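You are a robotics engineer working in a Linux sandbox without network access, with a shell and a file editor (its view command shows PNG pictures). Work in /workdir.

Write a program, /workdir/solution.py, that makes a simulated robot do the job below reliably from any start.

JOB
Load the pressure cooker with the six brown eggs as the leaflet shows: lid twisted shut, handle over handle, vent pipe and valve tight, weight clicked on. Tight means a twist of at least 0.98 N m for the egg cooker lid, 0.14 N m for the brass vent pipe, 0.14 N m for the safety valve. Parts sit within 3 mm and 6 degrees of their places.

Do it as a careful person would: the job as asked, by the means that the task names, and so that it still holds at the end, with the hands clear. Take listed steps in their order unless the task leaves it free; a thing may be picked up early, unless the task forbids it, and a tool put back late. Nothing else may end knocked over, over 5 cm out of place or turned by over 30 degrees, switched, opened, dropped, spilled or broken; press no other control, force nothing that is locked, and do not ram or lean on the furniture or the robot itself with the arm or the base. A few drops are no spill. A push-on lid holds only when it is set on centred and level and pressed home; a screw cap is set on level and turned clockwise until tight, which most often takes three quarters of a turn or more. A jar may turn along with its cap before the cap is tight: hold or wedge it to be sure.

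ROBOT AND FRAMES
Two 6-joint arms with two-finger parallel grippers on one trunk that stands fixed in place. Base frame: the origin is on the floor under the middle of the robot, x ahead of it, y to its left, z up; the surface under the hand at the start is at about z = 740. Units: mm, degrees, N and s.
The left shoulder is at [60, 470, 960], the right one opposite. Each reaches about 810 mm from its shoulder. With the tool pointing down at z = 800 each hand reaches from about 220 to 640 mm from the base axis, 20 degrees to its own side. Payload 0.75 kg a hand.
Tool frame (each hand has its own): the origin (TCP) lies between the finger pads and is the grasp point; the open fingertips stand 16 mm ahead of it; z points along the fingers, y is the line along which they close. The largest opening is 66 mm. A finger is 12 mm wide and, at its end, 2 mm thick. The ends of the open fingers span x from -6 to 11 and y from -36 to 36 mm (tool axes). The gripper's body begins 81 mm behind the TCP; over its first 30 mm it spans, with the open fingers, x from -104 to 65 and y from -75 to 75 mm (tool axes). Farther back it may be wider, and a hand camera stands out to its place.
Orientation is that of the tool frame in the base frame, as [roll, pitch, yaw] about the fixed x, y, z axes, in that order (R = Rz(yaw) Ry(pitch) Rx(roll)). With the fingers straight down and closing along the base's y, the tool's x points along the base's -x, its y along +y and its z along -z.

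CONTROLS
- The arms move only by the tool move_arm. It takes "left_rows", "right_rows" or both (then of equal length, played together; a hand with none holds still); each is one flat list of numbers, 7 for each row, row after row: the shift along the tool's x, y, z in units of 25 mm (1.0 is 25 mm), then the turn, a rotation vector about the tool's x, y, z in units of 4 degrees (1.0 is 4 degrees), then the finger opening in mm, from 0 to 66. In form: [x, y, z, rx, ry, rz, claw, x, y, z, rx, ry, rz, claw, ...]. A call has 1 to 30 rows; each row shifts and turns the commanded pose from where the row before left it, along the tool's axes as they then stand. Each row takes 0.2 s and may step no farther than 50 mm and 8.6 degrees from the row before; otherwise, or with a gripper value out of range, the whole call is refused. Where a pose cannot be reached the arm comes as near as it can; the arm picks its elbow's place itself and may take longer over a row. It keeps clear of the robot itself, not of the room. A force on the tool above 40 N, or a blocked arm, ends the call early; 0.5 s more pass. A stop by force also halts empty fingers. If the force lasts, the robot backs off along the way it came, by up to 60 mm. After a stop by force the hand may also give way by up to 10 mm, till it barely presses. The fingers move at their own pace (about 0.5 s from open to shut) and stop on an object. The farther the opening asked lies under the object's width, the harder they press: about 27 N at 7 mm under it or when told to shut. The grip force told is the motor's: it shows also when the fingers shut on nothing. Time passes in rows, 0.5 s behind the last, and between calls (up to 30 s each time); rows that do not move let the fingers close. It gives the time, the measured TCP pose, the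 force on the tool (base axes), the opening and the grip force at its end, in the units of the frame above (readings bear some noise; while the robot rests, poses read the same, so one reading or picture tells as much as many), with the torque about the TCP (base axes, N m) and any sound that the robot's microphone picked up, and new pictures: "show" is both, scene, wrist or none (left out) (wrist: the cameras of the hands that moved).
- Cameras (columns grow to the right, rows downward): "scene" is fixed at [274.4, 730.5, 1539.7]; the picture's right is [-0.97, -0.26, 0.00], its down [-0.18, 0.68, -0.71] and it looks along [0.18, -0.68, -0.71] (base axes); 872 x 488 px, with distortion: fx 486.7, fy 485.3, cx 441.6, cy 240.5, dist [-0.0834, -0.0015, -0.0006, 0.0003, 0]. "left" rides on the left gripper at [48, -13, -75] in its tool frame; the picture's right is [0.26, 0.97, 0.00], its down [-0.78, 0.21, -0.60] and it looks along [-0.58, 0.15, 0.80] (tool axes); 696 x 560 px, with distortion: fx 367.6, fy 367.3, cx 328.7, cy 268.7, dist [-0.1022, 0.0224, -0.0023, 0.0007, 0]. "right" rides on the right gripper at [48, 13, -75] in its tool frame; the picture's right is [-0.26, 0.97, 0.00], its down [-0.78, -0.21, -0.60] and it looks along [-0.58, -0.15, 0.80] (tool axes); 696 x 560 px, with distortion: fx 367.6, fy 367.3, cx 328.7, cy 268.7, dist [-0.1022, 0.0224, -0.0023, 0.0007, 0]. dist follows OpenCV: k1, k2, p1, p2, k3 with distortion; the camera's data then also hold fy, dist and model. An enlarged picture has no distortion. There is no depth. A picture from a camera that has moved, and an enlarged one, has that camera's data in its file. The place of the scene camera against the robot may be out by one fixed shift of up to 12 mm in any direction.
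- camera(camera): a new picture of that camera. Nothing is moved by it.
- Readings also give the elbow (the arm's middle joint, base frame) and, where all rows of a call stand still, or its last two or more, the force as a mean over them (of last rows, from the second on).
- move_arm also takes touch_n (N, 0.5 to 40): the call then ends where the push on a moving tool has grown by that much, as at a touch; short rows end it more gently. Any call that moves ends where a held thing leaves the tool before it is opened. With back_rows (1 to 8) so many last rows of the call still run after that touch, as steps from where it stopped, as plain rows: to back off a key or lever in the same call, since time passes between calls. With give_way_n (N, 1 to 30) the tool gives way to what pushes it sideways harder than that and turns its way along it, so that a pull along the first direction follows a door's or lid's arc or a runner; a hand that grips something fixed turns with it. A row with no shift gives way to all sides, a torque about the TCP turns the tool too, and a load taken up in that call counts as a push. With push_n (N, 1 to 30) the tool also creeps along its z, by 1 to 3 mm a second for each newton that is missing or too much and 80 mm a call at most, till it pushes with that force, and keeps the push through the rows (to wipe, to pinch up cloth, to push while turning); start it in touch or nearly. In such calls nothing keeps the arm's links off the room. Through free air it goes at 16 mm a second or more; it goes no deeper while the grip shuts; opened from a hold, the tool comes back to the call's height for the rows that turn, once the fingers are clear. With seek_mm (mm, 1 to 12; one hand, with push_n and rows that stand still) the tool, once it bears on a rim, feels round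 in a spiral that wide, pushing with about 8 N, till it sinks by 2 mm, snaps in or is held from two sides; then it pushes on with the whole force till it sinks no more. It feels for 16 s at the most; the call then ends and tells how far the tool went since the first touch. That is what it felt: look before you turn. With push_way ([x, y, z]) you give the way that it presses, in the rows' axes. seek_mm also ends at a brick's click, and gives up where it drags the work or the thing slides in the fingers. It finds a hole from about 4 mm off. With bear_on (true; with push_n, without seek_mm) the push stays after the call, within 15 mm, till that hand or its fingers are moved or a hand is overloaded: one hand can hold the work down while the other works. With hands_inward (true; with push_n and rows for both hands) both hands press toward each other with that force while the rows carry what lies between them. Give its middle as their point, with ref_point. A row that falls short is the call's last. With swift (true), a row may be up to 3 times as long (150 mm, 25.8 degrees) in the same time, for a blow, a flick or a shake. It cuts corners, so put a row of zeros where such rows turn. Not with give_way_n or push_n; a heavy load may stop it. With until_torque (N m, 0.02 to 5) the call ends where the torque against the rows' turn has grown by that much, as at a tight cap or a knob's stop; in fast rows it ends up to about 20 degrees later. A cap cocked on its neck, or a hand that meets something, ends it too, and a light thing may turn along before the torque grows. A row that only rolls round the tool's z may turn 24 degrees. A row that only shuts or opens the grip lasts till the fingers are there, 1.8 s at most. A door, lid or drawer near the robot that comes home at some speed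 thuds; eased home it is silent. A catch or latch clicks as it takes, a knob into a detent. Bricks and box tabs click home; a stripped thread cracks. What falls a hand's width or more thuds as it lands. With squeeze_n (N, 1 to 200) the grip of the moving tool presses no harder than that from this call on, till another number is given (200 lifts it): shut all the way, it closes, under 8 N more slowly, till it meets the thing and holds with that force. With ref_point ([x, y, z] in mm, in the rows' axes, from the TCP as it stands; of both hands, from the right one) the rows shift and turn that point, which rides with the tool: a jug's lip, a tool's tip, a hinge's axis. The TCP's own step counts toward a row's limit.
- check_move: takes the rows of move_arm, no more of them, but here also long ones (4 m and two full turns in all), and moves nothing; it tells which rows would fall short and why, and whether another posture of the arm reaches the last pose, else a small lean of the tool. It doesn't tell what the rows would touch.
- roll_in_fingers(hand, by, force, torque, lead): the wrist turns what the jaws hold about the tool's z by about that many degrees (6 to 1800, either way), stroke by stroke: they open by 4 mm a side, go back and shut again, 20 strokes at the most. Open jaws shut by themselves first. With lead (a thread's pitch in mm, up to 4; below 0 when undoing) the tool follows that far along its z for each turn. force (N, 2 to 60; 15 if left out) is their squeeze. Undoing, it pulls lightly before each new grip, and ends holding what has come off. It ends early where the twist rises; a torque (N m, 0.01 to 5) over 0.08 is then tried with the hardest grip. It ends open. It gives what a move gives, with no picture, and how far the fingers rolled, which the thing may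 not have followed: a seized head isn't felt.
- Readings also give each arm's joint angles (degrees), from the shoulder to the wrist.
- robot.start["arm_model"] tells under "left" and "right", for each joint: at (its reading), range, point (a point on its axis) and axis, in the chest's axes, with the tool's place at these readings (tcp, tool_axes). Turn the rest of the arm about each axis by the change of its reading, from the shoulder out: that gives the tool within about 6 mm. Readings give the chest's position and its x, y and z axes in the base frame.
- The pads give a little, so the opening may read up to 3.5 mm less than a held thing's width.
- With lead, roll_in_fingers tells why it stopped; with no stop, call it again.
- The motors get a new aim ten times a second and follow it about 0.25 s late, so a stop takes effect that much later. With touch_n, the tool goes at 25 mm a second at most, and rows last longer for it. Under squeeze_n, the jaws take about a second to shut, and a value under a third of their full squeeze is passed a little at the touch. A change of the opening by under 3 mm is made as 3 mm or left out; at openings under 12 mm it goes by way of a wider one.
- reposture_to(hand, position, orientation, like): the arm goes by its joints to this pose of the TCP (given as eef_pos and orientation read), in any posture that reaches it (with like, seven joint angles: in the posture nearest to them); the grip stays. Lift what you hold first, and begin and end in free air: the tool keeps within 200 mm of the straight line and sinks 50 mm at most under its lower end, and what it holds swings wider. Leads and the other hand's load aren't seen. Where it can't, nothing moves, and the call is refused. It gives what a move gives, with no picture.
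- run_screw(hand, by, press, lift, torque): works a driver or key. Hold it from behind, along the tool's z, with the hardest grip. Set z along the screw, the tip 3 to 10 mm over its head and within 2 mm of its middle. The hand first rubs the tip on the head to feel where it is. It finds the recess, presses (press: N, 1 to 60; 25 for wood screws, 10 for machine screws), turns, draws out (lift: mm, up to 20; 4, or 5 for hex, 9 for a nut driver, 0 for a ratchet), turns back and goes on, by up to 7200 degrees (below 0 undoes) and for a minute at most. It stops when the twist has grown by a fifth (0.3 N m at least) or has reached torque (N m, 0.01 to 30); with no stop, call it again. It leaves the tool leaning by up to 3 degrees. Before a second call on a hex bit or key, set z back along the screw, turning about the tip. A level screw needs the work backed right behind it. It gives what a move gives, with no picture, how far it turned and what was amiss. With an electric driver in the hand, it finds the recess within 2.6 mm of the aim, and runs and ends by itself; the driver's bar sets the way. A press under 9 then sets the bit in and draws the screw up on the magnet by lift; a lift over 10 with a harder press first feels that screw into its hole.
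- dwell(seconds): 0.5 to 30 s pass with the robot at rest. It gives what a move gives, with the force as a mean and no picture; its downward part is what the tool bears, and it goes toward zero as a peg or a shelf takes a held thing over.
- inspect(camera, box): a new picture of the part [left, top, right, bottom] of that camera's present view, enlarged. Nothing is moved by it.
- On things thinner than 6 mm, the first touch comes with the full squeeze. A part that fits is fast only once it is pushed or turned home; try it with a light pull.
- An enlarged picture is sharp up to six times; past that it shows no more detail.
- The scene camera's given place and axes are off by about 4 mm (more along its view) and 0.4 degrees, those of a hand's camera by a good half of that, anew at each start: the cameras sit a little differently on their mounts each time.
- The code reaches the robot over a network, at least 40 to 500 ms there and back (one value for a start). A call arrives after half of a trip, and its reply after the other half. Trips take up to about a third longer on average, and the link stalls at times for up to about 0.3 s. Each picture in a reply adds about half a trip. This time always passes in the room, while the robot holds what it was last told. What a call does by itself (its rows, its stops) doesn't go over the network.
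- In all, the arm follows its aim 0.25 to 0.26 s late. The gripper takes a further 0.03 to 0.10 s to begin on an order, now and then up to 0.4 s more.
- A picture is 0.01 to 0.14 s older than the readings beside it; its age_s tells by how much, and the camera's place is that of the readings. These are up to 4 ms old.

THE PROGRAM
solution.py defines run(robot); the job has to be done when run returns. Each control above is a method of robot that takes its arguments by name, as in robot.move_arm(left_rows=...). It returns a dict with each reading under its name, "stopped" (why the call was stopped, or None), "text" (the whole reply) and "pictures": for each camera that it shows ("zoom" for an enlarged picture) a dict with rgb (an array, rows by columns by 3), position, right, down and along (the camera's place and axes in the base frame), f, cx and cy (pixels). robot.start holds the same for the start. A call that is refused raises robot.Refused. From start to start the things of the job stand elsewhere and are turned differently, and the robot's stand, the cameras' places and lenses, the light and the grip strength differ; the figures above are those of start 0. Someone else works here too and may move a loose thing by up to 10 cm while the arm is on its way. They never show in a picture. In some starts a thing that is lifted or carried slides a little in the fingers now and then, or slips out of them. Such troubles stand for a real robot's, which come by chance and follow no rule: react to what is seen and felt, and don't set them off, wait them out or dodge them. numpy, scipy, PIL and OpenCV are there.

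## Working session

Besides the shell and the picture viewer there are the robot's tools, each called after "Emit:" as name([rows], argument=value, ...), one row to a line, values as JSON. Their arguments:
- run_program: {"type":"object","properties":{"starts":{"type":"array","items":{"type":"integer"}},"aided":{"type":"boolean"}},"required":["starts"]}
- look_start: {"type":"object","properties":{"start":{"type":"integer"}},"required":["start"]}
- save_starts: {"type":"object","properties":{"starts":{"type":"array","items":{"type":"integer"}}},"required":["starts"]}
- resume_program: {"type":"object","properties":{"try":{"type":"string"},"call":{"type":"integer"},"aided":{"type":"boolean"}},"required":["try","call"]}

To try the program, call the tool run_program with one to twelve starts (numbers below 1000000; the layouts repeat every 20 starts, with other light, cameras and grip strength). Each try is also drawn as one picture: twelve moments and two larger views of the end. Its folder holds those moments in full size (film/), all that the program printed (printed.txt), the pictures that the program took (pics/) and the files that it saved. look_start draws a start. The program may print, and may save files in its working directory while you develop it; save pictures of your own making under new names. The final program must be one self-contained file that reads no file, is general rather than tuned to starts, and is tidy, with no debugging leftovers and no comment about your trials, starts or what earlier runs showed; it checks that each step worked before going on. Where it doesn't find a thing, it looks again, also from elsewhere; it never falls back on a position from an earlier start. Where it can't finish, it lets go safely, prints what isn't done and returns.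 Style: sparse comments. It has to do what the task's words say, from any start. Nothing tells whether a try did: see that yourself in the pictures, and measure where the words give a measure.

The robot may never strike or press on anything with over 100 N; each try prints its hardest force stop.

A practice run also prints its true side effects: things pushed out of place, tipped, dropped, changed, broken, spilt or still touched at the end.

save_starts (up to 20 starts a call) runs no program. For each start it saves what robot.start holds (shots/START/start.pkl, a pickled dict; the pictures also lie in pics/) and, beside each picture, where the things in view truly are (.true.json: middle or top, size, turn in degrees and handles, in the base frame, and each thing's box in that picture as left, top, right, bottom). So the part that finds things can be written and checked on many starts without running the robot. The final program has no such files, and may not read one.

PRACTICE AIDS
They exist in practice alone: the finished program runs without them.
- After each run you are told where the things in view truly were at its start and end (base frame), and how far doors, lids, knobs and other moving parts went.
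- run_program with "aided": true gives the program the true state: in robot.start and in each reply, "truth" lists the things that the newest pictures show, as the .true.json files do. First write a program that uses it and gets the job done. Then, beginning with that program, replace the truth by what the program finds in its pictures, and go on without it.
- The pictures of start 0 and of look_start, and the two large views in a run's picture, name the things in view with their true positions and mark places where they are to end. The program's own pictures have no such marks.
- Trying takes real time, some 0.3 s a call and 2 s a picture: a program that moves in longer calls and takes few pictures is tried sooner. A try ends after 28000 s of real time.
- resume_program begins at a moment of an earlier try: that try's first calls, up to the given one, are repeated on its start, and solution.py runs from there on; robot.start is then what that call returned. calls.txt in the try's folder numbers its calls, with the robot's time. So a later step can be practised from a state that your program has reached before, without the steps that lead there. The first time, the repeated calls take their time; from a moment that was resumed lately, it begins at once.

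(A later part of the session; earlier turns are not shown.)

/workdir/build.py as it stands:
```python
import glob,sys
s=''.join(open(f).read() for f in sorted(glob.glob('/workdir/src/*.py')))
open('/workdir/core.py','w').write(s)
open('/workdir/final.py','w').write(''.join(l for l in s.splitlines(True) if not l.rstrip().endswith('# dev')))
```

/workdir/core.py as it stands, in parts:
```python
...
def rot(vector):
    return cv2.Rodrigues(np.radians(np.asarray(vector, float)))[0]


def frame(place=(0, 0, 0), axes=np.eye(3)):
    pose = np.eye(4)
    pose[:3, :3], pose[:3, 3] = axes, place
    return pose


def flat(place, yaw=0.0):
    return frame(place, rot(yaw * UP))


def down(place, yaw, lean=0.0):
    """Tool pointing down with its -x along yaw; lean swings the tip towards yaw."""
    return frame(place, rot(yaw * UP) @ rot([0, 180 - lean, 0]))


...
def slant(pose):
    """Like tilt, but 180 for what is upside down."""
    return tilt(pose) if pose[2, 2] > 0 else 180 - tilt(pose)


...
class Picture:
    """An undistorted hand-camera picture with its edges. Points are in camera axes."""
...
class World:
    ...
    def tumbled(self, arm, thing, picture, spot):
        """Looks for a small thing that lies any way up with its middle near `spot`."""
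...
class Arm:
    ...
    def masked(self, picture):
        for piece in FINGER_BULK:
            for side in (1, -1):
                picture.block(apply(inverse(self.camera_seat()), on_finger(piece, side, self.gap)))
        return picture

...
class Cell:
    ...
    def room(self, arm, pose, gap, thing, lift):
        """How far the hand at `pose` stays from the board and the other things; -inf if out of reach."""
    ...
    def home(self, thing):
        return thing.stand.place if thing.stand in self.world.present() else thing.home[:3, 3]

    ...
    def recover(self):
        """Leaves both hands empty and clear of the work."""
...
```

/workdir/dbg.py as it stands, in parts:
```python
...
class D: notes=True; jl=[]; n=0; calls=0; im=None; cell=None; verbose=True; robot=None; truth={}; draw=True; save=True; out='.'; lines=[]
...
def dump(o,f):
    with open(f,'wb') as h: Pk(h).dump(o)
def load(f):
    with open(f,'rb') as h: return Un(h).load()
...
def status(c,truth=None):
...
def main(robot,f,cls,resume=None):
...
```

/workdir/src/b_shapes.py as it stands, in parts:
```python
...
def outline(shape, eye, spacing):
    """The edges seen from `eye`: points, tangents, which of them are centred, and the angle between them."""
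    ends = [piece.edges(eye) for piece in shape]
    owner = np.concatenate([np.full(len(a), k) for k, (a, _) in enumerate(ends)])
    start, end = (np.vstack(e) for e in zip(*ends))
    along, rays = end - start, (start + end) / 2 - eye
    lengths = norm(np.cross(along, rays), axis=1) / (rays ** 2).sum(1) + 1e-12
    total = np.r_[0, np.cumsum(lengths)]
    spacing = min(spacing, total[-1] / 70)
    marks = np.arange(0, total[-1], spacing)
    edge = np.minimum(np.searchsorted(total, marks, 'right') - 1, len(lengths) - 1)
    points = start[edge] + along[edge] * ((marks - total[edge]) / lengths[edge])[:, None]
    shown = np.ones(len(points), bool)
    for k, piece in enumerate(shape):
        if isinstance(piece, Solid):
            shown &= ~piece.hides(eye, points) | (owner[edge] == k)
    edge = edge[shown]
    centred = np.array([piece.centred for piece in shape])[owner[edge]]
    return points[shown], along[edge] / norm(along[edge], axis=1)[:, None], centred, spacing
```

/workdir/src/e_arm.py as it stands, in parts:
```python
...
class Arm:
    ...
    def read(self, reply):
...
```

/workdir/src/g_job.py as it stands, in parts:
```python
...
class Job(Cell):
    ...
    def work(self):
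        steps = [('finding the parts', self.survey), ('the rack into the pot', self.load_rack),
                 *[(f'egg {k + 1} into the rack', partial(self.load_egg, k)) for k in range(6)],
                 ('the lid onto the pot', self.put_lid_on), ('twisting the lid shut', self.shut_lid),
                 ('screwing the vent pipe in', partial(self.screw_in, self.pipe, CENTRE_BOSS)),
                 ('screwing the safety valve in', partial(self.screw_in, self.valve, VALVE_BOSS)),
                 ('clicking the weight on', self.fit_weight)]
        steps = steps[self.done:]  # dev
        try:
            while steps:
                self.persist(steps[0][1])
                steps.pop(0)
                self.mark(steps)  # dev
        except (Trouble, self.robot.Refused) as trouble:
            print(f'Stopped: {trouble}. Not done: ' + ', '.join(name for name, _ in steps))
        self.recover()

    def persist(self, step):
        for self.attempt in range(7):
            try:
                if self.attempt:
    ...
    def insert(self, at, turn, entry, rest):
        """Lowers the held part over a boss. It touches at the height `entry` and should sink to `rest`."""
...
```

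```bash
cd /workdir; ls runs | tail -5; ls runs/033_start28 | tail -40; tail -30 runs/033_start28/log.txt
```

```text
030_start26
031_start26
032_start27
032_start28
033_start28
look009.pkl
look010.jpg
look010.pkl
look011.jpg
look011.pkl
look012.jpg
look012.pkl
look013.jpg
look013.pkl
look014.jpg
look014.pkl
look015.jpg
look015.pkl
look016.jpg
look016.pkl
look017.jpg
look017.pkl
look018.jpg
look018.pkl
look019.jpg
look019.pkl
look020.jpg
look020.pkl
look021.jpg
look021.pkl
look022.jpg
look022.pkl
look023.jpg
look023.pkl
look024.jpg
look024.pkl
look025.jpg
look025.pkl
look026.jpg
look026.pkl
look027.jpg
look027.pkl
pics
printed.txt
solution.py
== checkpoint dropalve call 131
   [133] r fingers 66 {} gap 66.1 force 0.1 at [ 258.8 -399.4 1062.5]
   [134] r n8 at [ 259.4 -399.1 1120.5] lag [-0.6 -0.3  2.   0.   0.2  0.1] F [-3.5 -1.  -4.4] M [0.01, -0.08, 0.0] gap 66.1
   [135] r n2 at [ 258.6 -401.2 1061.6] lag [ 1.4  1.2 -1.6  0.   0.3 -0.2] F [3.8 2.3 3.2] M [-0.05, 0.06, -0.07] gap 66.1
   [137] l fingers 56.2 {} gap 56.3 force 0.1 at [404.9 299.9 826.1]
   [138] l n8 at [406.  300.2 885.8] lag [-1.  -0.4  0.3 -0.1 -0.1  0. ] F [-1.3  0.1 -4.9] M [0.0, -0.16, 0.08] gap 56.3
   [139] l n6 at [404.1 302.4 981. ] lag [ 1.9 -2.3 -1.  -0.2  0.2  0. ] F [-1.1  0.  -3.7] M [-0.09, -0.06, -0.07] gap 66.1
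   [140] l n6 at [ 258.8  404.2 1061.8] lag [ 1.3 -4.3 -1.8  0.3  0.6 -0.6] F [ 3.3 -2.5  3.1] M [0.01, -0.1, 0.09] gap 66.1
   [141] l n5 at [ 358.6  318.7 1006.5] lag [ 1.5  4.   3.4 -0.1 -0.2 -0.2] F [-5.3  2.7 -2.2] M [0.04, 0.12, 0.06] gap 66.1
  look 26 [142] left at [ 358.6  318.7 1006.5]
   [143] inspect {'camera': 'left', 'box': [171, 39, 470, 280]} | None | 2.21 times; it has an f, cx and cy of its own
     lid 0.74/0/172 [553.7 267.3 752.1] 214.3; NO pot 0.47/0/34 [546.8 -23.8 751.9] 219.9; weight 0.73/1/56 [382.4 238.2 752. ]; stand 0.67/0/45 [383.  368.5 763.9]; stand 0.55/0/70 [382.9 303.4 763.9]; vent pipe 0.57/0/57 [383.  367.8 764.4]
  look 27 [143] zoom {'camera': 'left', 'box': [171, 39, 470, 280]}
     S:safety valve 0.75/0/62 [414.9 301.3 765.4] 29.4 t89.3 axis [0.95, -0.32, 0.01] merits [0.74, 0.73, 0.71, 0.69, 0.67]
   NOTE found: safety valve est [414.9 301.3 765.4] yaw 329.4 tilt 89.3 [ 54.2 -18.6] | true [417. 301. 760.] yaw 251 tilt 90 z [752.0, 775.0] 
Traceback (most recent call last):
  File "/workdir/dbg.py", line 128, in main
    try: f(begin(robot,cls,resume))
         ~^^^^^^^^^^^^^^^^^^^^^^^^^
  File "solution.py", line 15, in job
    try: c.recover(); c.retrieve(); break
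                      ~~~~~~~~~~^^
  File "/workdir/core.py", line 1279, in retrieve
    self.stand_up(self.right if thing in self.eggs else self.left, thing)
    ~~~~~~~~~~~~~^^^^^^^^^^^^^^^^^^^^^^^^^^^^^^^^^^^^^^^^^^^^^^^^^^^^^^^^
  File "/workdir/core.py", line 1316, in stand_up
    raise Trouble(f'the fallen {thing.name} cannot be taken')
core.Trouble: the fallen safety valve cannot be taken

calls 144 looks 27 cpu 16 wall 194
```

```bash
cd /workdir; python3 build.py; cat > t11.py <<'E'
from dbg import *
import core
c,side,r=load('runs/033_start28/look027.pkl')
D.cell=c; D.verbose=True; D.draw=False
a=c.left; v=c.valve
pic=a.masked(Picture(r['pictures']['zoom']))
print(c.world.tumbled(a,v,pic,np.array([417,301,764.]))); v.shown=True; c.lost=[]
status(c)
dump(c,'st.pkl')
thing=v; arm=a
angle, footing = slant(thing.pose), c.footing(thing)
def grip(lean, flip=0):
    return down([0, 0, 0], 180, lean) @ flat([0, 0, 0.17 * thing.width - 17.5], flip) @ frame([-3, 0, 0])
for flip in (0,180):
  print([ (lean,round(c.room(arm,footing@grip(lean,flip),thing.width+16,thing,60),1)) for lean in range(-45,56,10)])
for flip in (0,180):
  for lean in range(-45,56,10):
    print(flip,lean,[round(float(c.room(arm,flat(c.home(thing) + thing.waist, yaw) @ frame(axes=rot([0, -angle, 0]))@grip(lean,flip),thing.width+16,thing,60)),1) for yaw in range(0,360,30)])
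E
python3 t11.py
```

```text
True
     S:safety valve 0.74/0/62 [414.8 301.4 765.7] 35.2 t89.3 axis [0.95, -0.32, 0.01] merits [0.75, 0.7, 0.65, 0.62, 0.6]
   pot          [546.7 -23.8 751.9] yaw 219.9 tilt 0.2
   lid          [553.6 267.4 752.1] yaw 214.3 tilt 0.1
   rack         [ 570.3 -278.3  752.1] yaw 29.7 tilt 0.0
   egg          [ 433.2 -337.9  785. ] yaw 4.9 tilt 0.0
   egg          [ 370.8 -402.8  785. ] yaw 7.5 tilt 0.0
   egg          [ 433.5 -273.   785.1] yaw 4.9 tilt 0.0
   egg          [ 371.2 -337.7  785. ] yaw 4.4 tilt 0.0
   egg          [ 432.6 -403.   785. ] yaw 5.9 tilt 0.0
   egg          [ 371.3 -272.6  785. ] yaw 5.4 tilt 0.0
   vent pipe    [383.  367.8 764.4] yaw 3.8 tilt 0.4
   safety valve [414.8 301.4 765.7] yaw 35.2 tilt 89.3
   weight       [382.4 238.3 752. ] yaw 7.5 tilt 0.1
   stand        [382.9 368.5 763.9] yaw 0.0 tilt 0.2
   stand        [382.9 303.3 763.9] yaw 359.6 tilt 0.0
   left off [0.21, 0.0, -0.29, -0.0, -0.48, -1.52] sd [0.15, 0.16, 0.22, 0.09, 0.16, 0.2] seat [-2.1 -2.  -2.  -0.1 -0.  -0.2]
   right off [0.25, -0.33, 0.41, -0.86, -0.45, -6.71] sd [0.22, 0.39, 0.56, 0.2, 0.36, 0.39] seat [-1.9 -2.1  0.3 -0.2  0.1 -0.2]
[(-45, -inf), (-35, -inf), (-25, -inf), (-15, np.float64(19.9)), (-5, np.float64(19.0)), (5, -inf), (15, -inf), (25, -inf), (35, -inf), (45, -inf), (55, -inf)]
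[(-45, -inf), (-35, -inf), (-25, -inf), (-15, np.float64(19.5)), (-5, np.float64(17.9)), (5, np.float64(16.6)), (15, np.float64(15.5)), (25, np.float64(11.0)), (35, np.float64(-2.7)), (45, np.float64(-8.8)), (55, -inf)]
0 -45 [-inf, -inf, -inf, -inf, -inf, -inf, -inf, -inf, -inf, -inf, -inf, -inf]
0 -35 [-inf, -inf, -inf, -inf, -inf, -inf, -inf, -inf, -inf, -inf, -inf, -inf]
0 -25 [-inf, -inf, -inf, -inf, -inf, -inf, -inf, -inf, -inf, -inf, -inf, -inf]
0 -15 [-inf, -inf, -inf, -inf, -inf, -inf, -inf, -inf, -inf, -inf, -inf, -inf]
0 -5 [-inf, -inf, -93.2, -inf, -inf, -inf, -inf, -inf, -93.2, -inf, -inf, -inf]
0 5 [-inf, -inf, -77.0, -inf, -inf, -inf, -inf, -inf, -77.0, -inf, -inf, -inf]
0 15 [-inf, -inf, -57.9, -57.9, -inf, -inf, -inf, -57.9, -57.9, -57.9, -inf, -inf]
0 25 [-inf, -inf, -36.4, -36.4, -36.4, -inf, -36.4, -36.4, -36.4, -36.4, -inf, -inf]
0 35 [-inf, -inf, -13.1, -13.1, -13.1, -13.1, -13.1, -13.1, -13.1, -13.1, -inf, -inf]
0 45 [-inf, 6.3, 3.6, -4.4, -6.5, -11.2, -11.1, -8.1, 2.5, 11.1, -inf, -inf]
0 55 [-inf, 9.3, 10.4, -0.1, -2.6, -5.7, 5.8, 10.6, 5.8, 21.3, -inf, -inf]
180 -45 [-inf, -inf, -inf, -inf, -inf, -inf, -inf, -inf, -inf, -inf, -inf, -inf]
180 -35 [-inf, -inf, -inf, -inf, -inf, -inf, -inf, -inf, -inf, -inf, -inf, -inf]
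180 -25 [-inf, -inf, -inf, -inf, -inf, -inf, -inf, -inf, -inf, -inf, -inf, -inf]
180 -15 [-inf, -inf, -inf, -inf, -inf, -inf, -inf, -inf, -inf, -inf, -inf, -inf]
180 -5 [-inf, -inf, -48.3, -inf, -inf, -inf, -inf, -inf, -48.3, -inf, -inf, -inf]
180 5 [-inf, -inf, -32.2, -inf, -inf, -inf, -inf, -inf, -32.2, -inf, -inf, -inf]
180 15 [-inf, -inf, -14.6, -14.6, -inf, -inf, -inf, -14.6, -14.6, -14.6, -inf, -inf]
180 25 [-inf, -inf, -4.2, -7.8, -4.3, -inf, -4.2, -4.2, 0.4, 4.2, -inf, -inf]
180 35 [-inf, -inf, -0.5, 4.8, -0.2, -inf, -3.3, 3.9, 2.3, 15.2, -inf, -inf]
180 45 [-inf, 7.6, 7.6, 11.2, 2.6, -inf, 15.8, 9.2, 4.2, 19.1, -inf, -inf]
180 55 [-inf, 10.4, 15.2, 24.4, 13.0, -inf, 19.7, 11.3, 10.1, 24.3, -inf, -inf]
```

```bash
cd /workdir; grep -n "look\|vent pipe" runs/033_start28/log.txt | cut -c1-260 | head -60; cat crop.py
```

```text
3:  look 1 [3] right at [ 328.8 -295.  1062.1]
6:  look 2 [5] right at [ 371.1 -147.2 1045.3]
9:  look 3 [7] right at [ 448.9 -248.4 1017.8]
12:  look 4 [9] right at [ 440.4 -229.3 1022.9]
16:  look 5 [12] left at [ 330.   289.2 1058.6]
17:     fingers 0.89/3/78; S:lid 0.85/0/148 [551.8 278.1 752. ] 215.9; S:safety valve 0.80/0/55 [380.1 309.3 764. ] 1.4; S:weight 0.61/1/56 [381.6 244.2 752. ]; S:NO vent pipe 0.41/0/55 [377.9 374.6 764. ]
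19:  look 6 [14] left at [ 370.2  149.3 1049.8]
20:     lid 0.83/2/170 [552.3 274.4 752. ] 215.3; pot 0.68/3/163 [544.6 -22.1 751.9] 220.3; S:NO vent pipe 0.46/0/55 [737.1 104.8 764. ]
22:  look 7 [16] left at [ 447.5  248.6 1014.5]
25:  look 8 [18] left at [ 440.3  230.5 1019. ]
26:     lid 0.80/1/154 [550.9 268.3 752. ] 214.7; weight 0.72/2/54 [380.8 238.6 752. ]; safety valve 0.65/0/54 [380.7 303.6 763.9] 59.9; S:vent pipe 0.62/0/54 [381.  368.8 764. ]
31:  look 9 [22] left at [380.5 368.7 870.3]
32:     lid 0.63/5/53 [552.2 268.  752. ] 214.5; safety valve 0.80/0/39 [381.7 303.9 763.9] 59.5; vent pipe 0.65/0/56 [382.1 368.8 764. ]
34:  look 10 [24] left at [381.  369.7 828.3]
35:     NO lid 0.46/0/33 [552.  268.2 752. ] 214.5; safety valve 0.76/0/44 [381.6 303.9 763.9] 59.7; vent pipe 0.59/0/58 [381.9 368.8 764. ]
44:   NOTE gripped: vent pipe est [381.9 368.8 764. ] yaw 0.9 tilt 0.0 [-0.  0.] | true [380. 370. 764.] yaw 0 tilt 0 z [756.0, 798.0] 
46:  look 11 [35] left at [384.3 369.6 821.2]
47:     vent pipe 0.73/1/65 [ 0.8  0.2 20.1]; lid 0.58/2/32 [552.6 268.1 752. ] 214.4; safety valve 0.79/0/37 [381.8 304.  763.8] 59.6; stand 0.69/0/55 [381.9 368.7 764. ]
48:   NOTE lifted: vent pipe est [383.4 369.5 801. ] yaw 0.9 tilt 0.1 [0.1 0. ] | true [382. 370. 802.] yaw 0 tilt 0 z [794.0, 836.0] 
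51:   TRUTH vent pipe [443. 394. 757.] 0 tilt 90 [749.0, 778.0] {}
61:  look 12 [52] left at [ 359.8  384.4 1008.7]
64:  look 13 [53] zoom {'camera': 'left', 'box': [199, 53, 490, 288]}
65:     S:vent pipe 0.66/0/58 [431.8 397.3 763.6] t89.9 axis [0.93, -0.36, -0.0] merits [0.64, 0.5, 0.49, 0.47, 0.39]
66:   NOTE found: vent pipe est [431.8 397.3 763.6] yaw 248.7 tilt 89.9 [ 53.5 -20.5] | true [443. 394. 757.] yaw 0 tilt 90 z [749.0, 778.0] 
70:  look 14 [57] left at [447.2 389.3 858. ]
71:     lid 0.82/1/107 [552.9 267.7 752. ] 214.4; safety valve 0.80/0/55 [382.  303.8 763.8] 59.7; stand 0.71/1/70 [382.4 368.7 763.9]; vent pipe 0.79/1/66 [433.3 397.1 761.3] t89.8
73:  look 15 [59] left at [449.  389.5 817.4]
74:     lid 0.89/1/58 [552.9 267.6 752. ] 214.4; safety valve 0.81/0/53 [382.  303.8 763.8] 59.6; stand 0.79/0/70 [382.4 368.7 764. ]; vent pipe 0.80/1/65 [433.1 397.  761.8] t89.5
83:   NOTE gripped: vent pipe est [433.1 397.  761.8] yaw 247.2 tilt 89.5 [ 53.5 -20.5] | true [443. 392. 757.] yaw 0 tilt 90 z [749.0, 778.0] 
85:  look 16 [70] left at [448.2 390.  818.4]
86:     vent pipe 0.68/1/66 [ 9.5 -0.  17.4] t59.6; lid 0.86/0/44 [552.9 267.5 752. ] 214.4; safety valve 0.81/0/53 [382.  303.8 763.8] 59.5; stand 0.80/0/70 [382.5 368.7 764. ]
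87:   NOTE lifted: vent pipe est [432.3 396.3 808.2] yaw 249.6 tilt 89.8 [ 53.4 -20.7] | true [442. 393. 803.] yaw 0 tilt 90 z [795.0, 824.0] 
91:  look 17 [75] left at [380.7 357.6 838.4]
92:     vent pipe 0.73/4/65 [ 9.1  0.4 17.8] t58.7
94:  look 18 [77] left at [379.7 356.9 809.2]
95:     vent pipe 0.72/1/68 [ 9.   0.6 18. ] t58.4; stand 0.75/3/70 [382.7 368.6 764. ]
96:   NOTE over home: vent pipe est [381.3 367.  791.4] yaw 58.6 tilt 0.8 [ 0.8 -0.2] | true [379. 367. 791.] yaw 0 tilt 2 z [783.0, 825.0] 
102:   NOTE home [ 1.4 -0.8  7.7]: vent pipe est [384.1 367.9 771.7] yaw 58.5 tilt 0.5 [-0.5  0.1] | true [381. 368. 771.] yaw 0 tilt 1 z [763.0, 806.0] 
103:  look 19 [85] left at [381.4 357.6 788.8]
104:     vent pipe 0.74/1/60 [ 9.   0.7 17.9] t58.2; safety valve 0.76/0/140 [382.3 303.6 763.8] 59.6
106:  look 20 [87] left at [380.  358.1 810.1]
107:     vent pipe 0.76/1/65 [ 9.   0.8 17.9] t58.3; stand 0.83/2/65 [382.7 368.6 763.9]
108:   NOTE over home: vent pipe est [382.5 368.3 793.3] yaw 58.3 tilt 0.2 [-0.1  0.2] | true [380. 368. 793.] yaw 0 tilt 2 z [785.0, 828.0] 
118:   NOTE home [0.2 0.9 0.6]: vent pipe est [382.9 369.5 764.4] yaw 58.4 tilt 0.1 [ 0.1 -0.1] | true [380. 370. 764.] yaw 0 tilt 2 z [756.0, 799.0] 
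123:  look 21 [104] left at [ 331.9  388.3 1007.9]
126:  look 22 [105] zoom {'camera': 'left', 'box': [149, 13, 468, 268]}
127:     S:vent pipe 0.77/0/56 [383.3 367.7 764. ] axis [0.0, 0.01, 1.0] merits [0.82, 0.73, 0.65, 0.64, 0.62]
128:   NOTE found: vent pipe est [383.3 367.7 764. ] yaw 2.1 tilt 0.4 [0.1 0.4] | true [380. 370. 764.] yaw 0 tilt 0 z [756.0, 798.0] 
130:   TRUTH vent pipe [380. 370. 764.] 0 tilt 0 [756.0, 798.0] {}
131:   NOTE end: vent pipe est [383.3 367.7 764. ] yaw 2.1 tilt 0.4 [0.1 0.4] | true [380. 370. 764.] yaw 0 tilt 0 z [756.0, 798.0] 
132:vent pipe done 109
135:  look 23 [112] left at [381.4 303.7 868.1]
136:     lid 0.80/2/102 [553.5 267.4 752. ] 214.4; weight 0.73/1/46 [382.4 238.4 752. ]; safety valve 0.82/0/55 [382.6 303.5 763.9] 59.6; stand 0.62/0/44 [382.9 368.5 763.9]; vent pipe 0.69/0/53 [383.1 367.7 764.6]
138:  look 24 [114] left at [385.  303.6 829.7]
150:  look 25 [125] left at [380.7 303.6 820.1]
165:  look 26 [142] left at [ 358.6  318.7 1006.5]
167:     lid 0.74/0/172 [553.7 267.3 752.1] 214.3; NO pot 0.47/0/34 [546.8 -23.8 751.9] 219.9; weight 0.73/1/56 [382.4 238.2 752. ]; stand 0.67/0/45 [383.  368.5 763.9]; stand 0.55/0/70 [382.9 303.4 763.9]; vent pipe 0.57/0/57 [383.  367.8 764.4]
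168:  look 27 [143] zoom {'camera': 'left', 'box': [171, 39, 470, 280]}
185:calls 144 looks 27 cpu 16 wall 194
"""crop.py run look thing [half_mm] ... -> pics/m.png : raw and overlay crops round a thing"""
import sys; from dbg import *
D.robot=Fake(None)
tiles=[]
for spec in sys.argv[2:]:
    n,name,half=spec.split(':'); half=float(half)
    c,side,r=load(f'runs/{sys.argv[1]}/look{int(n):03d}.pkl'); arm=getattr(c,side); arm.robot=Fake(r)
    for t in c.world.things: t.watched=getattr(t,'watched',True)
    D.draw=False; c.look(arm); pic=c.view
    t=getattr(c,name.split('@')[0]); at=np.array(eval(name.split('@')[1]),float) if '@' in name else t.solids[0].middle
    view=inverse(arm.camera); ctr=apply(view@t.pose,at); px=pic.pixels(ctr); h=half*pic.focal/ctr[2]; k=200/h
    M=np.array([[k,0,200-k*px[0]],[0,k,200-k*px[1]]]); im=cv2.warpAffine(pic.rgb[:,:,::-1],M,(400,400),flags=cv2.INTER_CUBIC); ov=im.copy()
    World.SPACING=2.5
    for o in c.world.present():
        pts,_,free,_,_=c.world.edges(arm,o,pic); q=pic.pixels(apply(view@o.pose,pts[free]))@M[:,:2].T+M[:,2]
        for p in q:
            if 0<p[0]<400 and 0<p[1]<400: cv2.circle(ov,tuple(np.rint(p*4).astype(int)),4,(0,255,0),-1,cv2.LINE_AA,2)
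    World.SPACING=7
    cv2.putText(im,f'{spec} {200/half:.1f}px/mm',(4,14),0,.45,(255,255,0)); tiles.append(np.vstack([im,ov]))
cv2.imwrite('pics/m.png',np.hstack(tiles))
```

```bash
cd /workdir; python3 crop.py 033_start28 5:pipe:35 9:pipe:30 10:pipe:30 26:pipe:35 2>&1 | tail -3
```

```text
    return frame(pose[:3, 3] + twist[:3], rot(twist[3:]) @ pose[:3, :3])
                 ~~~~^^^^^^^
TypeError: 'NoneType' object is not subscriptable
```

View /workdir/pics/m.png

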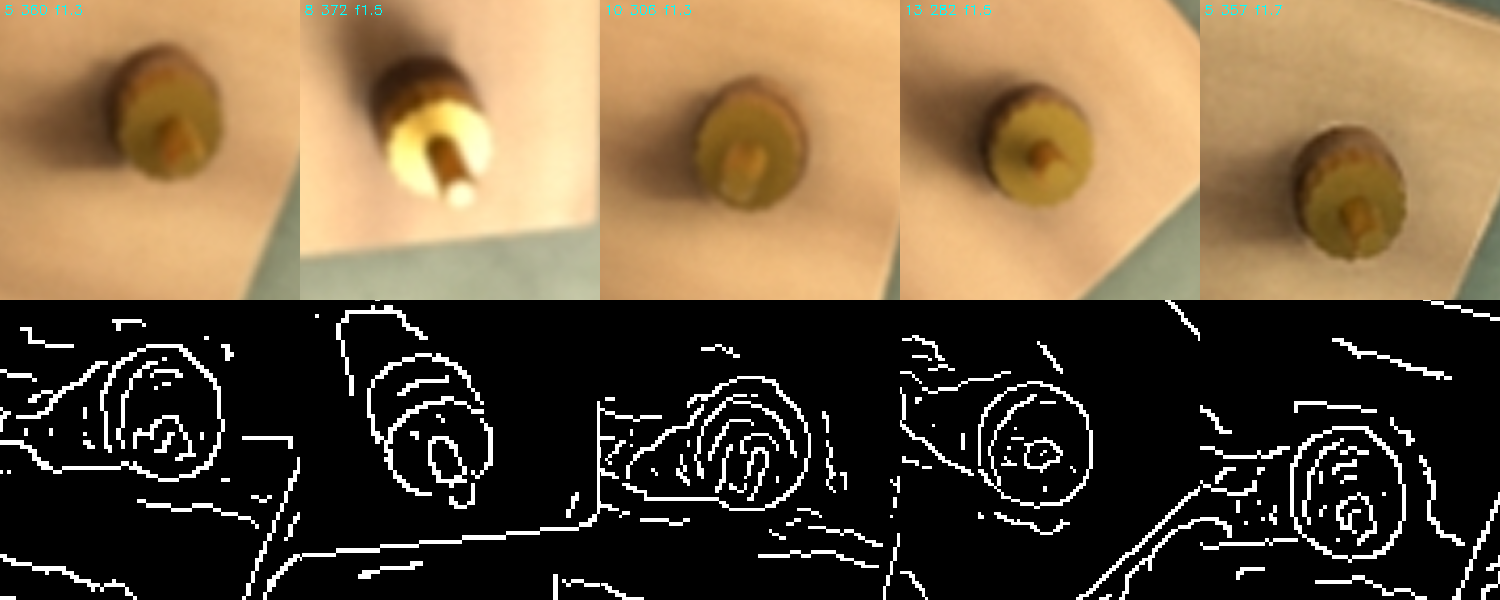

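```bash
cd /workdir; python3 crop.py 033_start28 9:pipe:30 10:pipe:30 11:pipe:30 26:pipe:35 2>&1 | tail -3
```

```text
(no output)
```

View /workdir/pics/m.png

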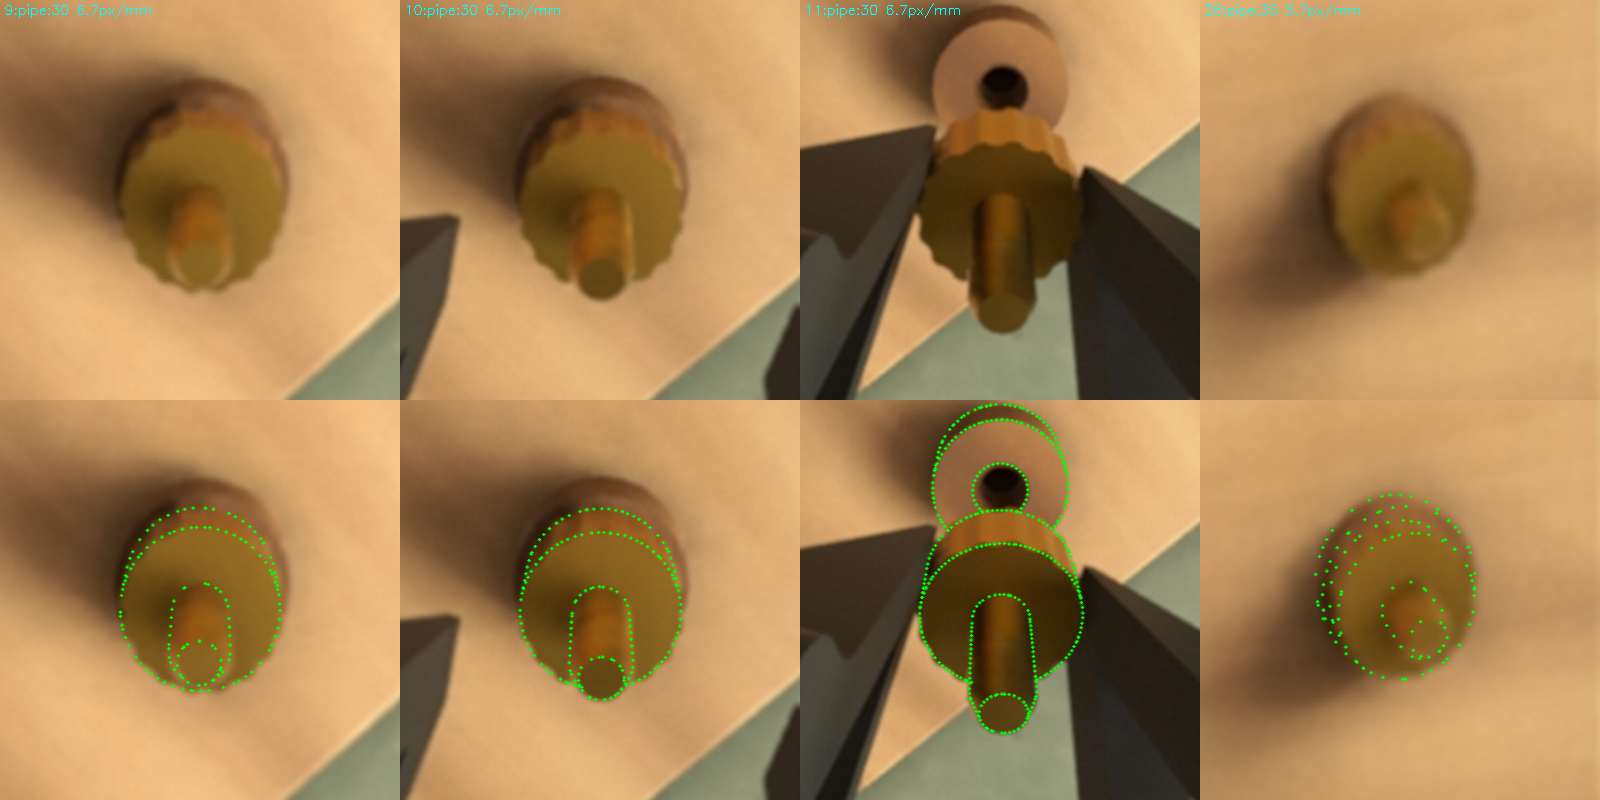

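```bash
cd /workdir; python3 - <<'E'
import re
p='src/b_shapes.py'; s=open(p).read(); s=s.replace("total[-1] / 70","total[-1] / 90"); open(p,'w').write(s)
p='src/g_job.py'; s=open(p).read()
s=s.replace("""name for name, _ in steps))
        self.recover()
""","""name for name, _ in steps))
        for _ in range(3):
            with suppress(Trouble, self.robot.Refused):
                return self.recover()
        print('Not done: taking the hands clear')
""")
open(p,'w').write(s)
E
python3 build.py; cat > whole.py <<'E'
import sys; sys.path.insert(0,'/workdir')
from dbg import *
def run(robot): main(robot,Job.work,Job)
E
cp solution.py droptest.py; cp whole.py solution.py
```

```text
(no output)
```

Emit:
run_program(starts=[29,30], aided=true)

```text
start 29: the program ran to its end; ended at 1061 s after 814 calls; force stops 3, the hardest at 54 N; side effects: none; picture: runs/034_start29/film.png
truly, at the start (base frame, mm): egg rack middle [570.0, -275.0, 797.0], turned -90.0 degrees; brown egg middle [433.0, -270.0, 785.0], turned -90.0 degrees; brown egg middle [433.0, -335.0, 785.0], turned -90.0 degrees; brown egg middle [433.0, -400.0, 785.0], turned -90.0 degrees; brown egg middle [371.0, -270.0, 785.0], turned -90.0 degrees; brown egg middle [371.0, -335.0, 785.0], turned -90.0 degrees; brown egg middle [371.0, -400.0, 785.0], turned -90.0 degrees; egg cooker lid middle [502.0, 236.0, 779.0], turned -55.0 degrees; brass vent pipe middle [380.0, 370.0, 777.0], turned -90.0 degrees; safety valve middle [380.0, 305.0, 768.0], turned -90.0 degrees; whistle weight middle [380.0, 240.0, 770.0], turned -90.0 degrees; egg cooker pot middle [508.0, -51.0, 802.0], turned -50.0 degrees; cooker parts board middle [500.0, -20.0, 754.0], turned -90.0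 degrees
truly, at the end (base frame, mm): egg cooker lid middle [456.0, -23.0, 869.0], turned -25.0 degrees; brass vent pipe middle [503.0, 284.0, 764.0], turned -31.0 degrees; safety valve middle [381.0, 304.0, 768.0], turned -90.0 degrees; whistle weight middle [381.0, 239.0, 770.0], turned -90.0 degrees
[388] Again: the lid does not sit on the pot
[434] Again: the lid does not sit on the pot
[483] Not right: the lid does not sit on the pot
step 9 done at t=559/541 attempt 2
[567] Again: the vent pipe slipped out
[578] stand up 142.68293422329023 False 50.0 2.682934223290273
[613] stand up 91.9145217753767 True 50.0 41.91452177537671
[615] Again: the left arm was stopped on its way
[623] stand up 91.9145217753767 True 50.0 41.91452177537671
[644] Again: the left arm was stopped on its way
[652] stand up 91.8441205833417 True 50.0 41.84412058334171
[654] Again: the left arm was stopped on its way
[662] stand up 91.8441205833417 True 50.0 41.84412058334171
[707] Again: the hand does not get to the vent pipe
[715] stand up 91.97494983855347 True 50.0 41.97494983855349
[758] Again: the hand does not get to the vent pipe
[766] stand up 91.98198339594978 True 50.0 41.98198339594978
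[806] Again: the hand does not get to the vent pipe
[806] Stopped: too many attempts. Not done: screwing the vent pipe in, screwing the safety valve in, clicking the weight on
calls 814 looks 188 cpu 106 wall 1271

start 30: the program ran to its end; ended at 1043 s after 809 calls; force stops 0; side effects: none; picture: runs/034_start30/film.png
truly, at the start (base frame, mm): egg rack middle [570.0, -275.0, 797.0], turned -90.0 degrees; brown egg middle [433.0, -270.0, 785.0], turned -90.0 degrees; brown egg middle [433.0, -335.0, 785.0], turned -90.0 degrees; brown egg middle [433.0, -400.0, 785.0], turned -90.0 degrees; brown egg middle [371.0, -270.0, 785.0], turned -90.0 degrees; brown egg middle [371.0, -335.0, 785.0], turned -90.0 degrees; brown egg middle [371.0, -400.0, 785.0], turned -90.0 degrees; egg cooker lid middle [502.0, 236.0, 779.0], turned -55.0 degrees; brass vent pipe middle [380.0, 370.0, 777.0], turned -90.0 degrees; safety valve middle [380.0, 305.0, 768.0], turned -90.0 degrees; whistle weight middle [380.0, 240.0, 770.0], turned -90.0 degrees; egg cooker pot middle [508.0, -51.0, 802.0], turned -50.0 degrees; cooker parts board middle [500.0, -20.0, 754.0], turned -90.0 degrees
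truly, at the end (base frame, mm): egg cooker lid middle [419.0, 31.0, 869.0], turned -9.0 degrees; brass vent pipe middle [428.0, 88.0, 893.0], turned -15.0 degrees; safety valve middle [436.0, 146.0, 884.0], turned -8.0 degrees; whistle weight middle [428.0, 88.0, 910.0], turned -67.0 degrees
[90] Again: the rack is not centred in the pot
[148] Again: the rack is not centred in the pot
[206] Not right: the rack is not centred in the pot
step 2 done at t=250/246 attempt 2
step 13 done at t=1028/680 attempt 0
calls 809 looks 130 cpu 58 wall 1359
```

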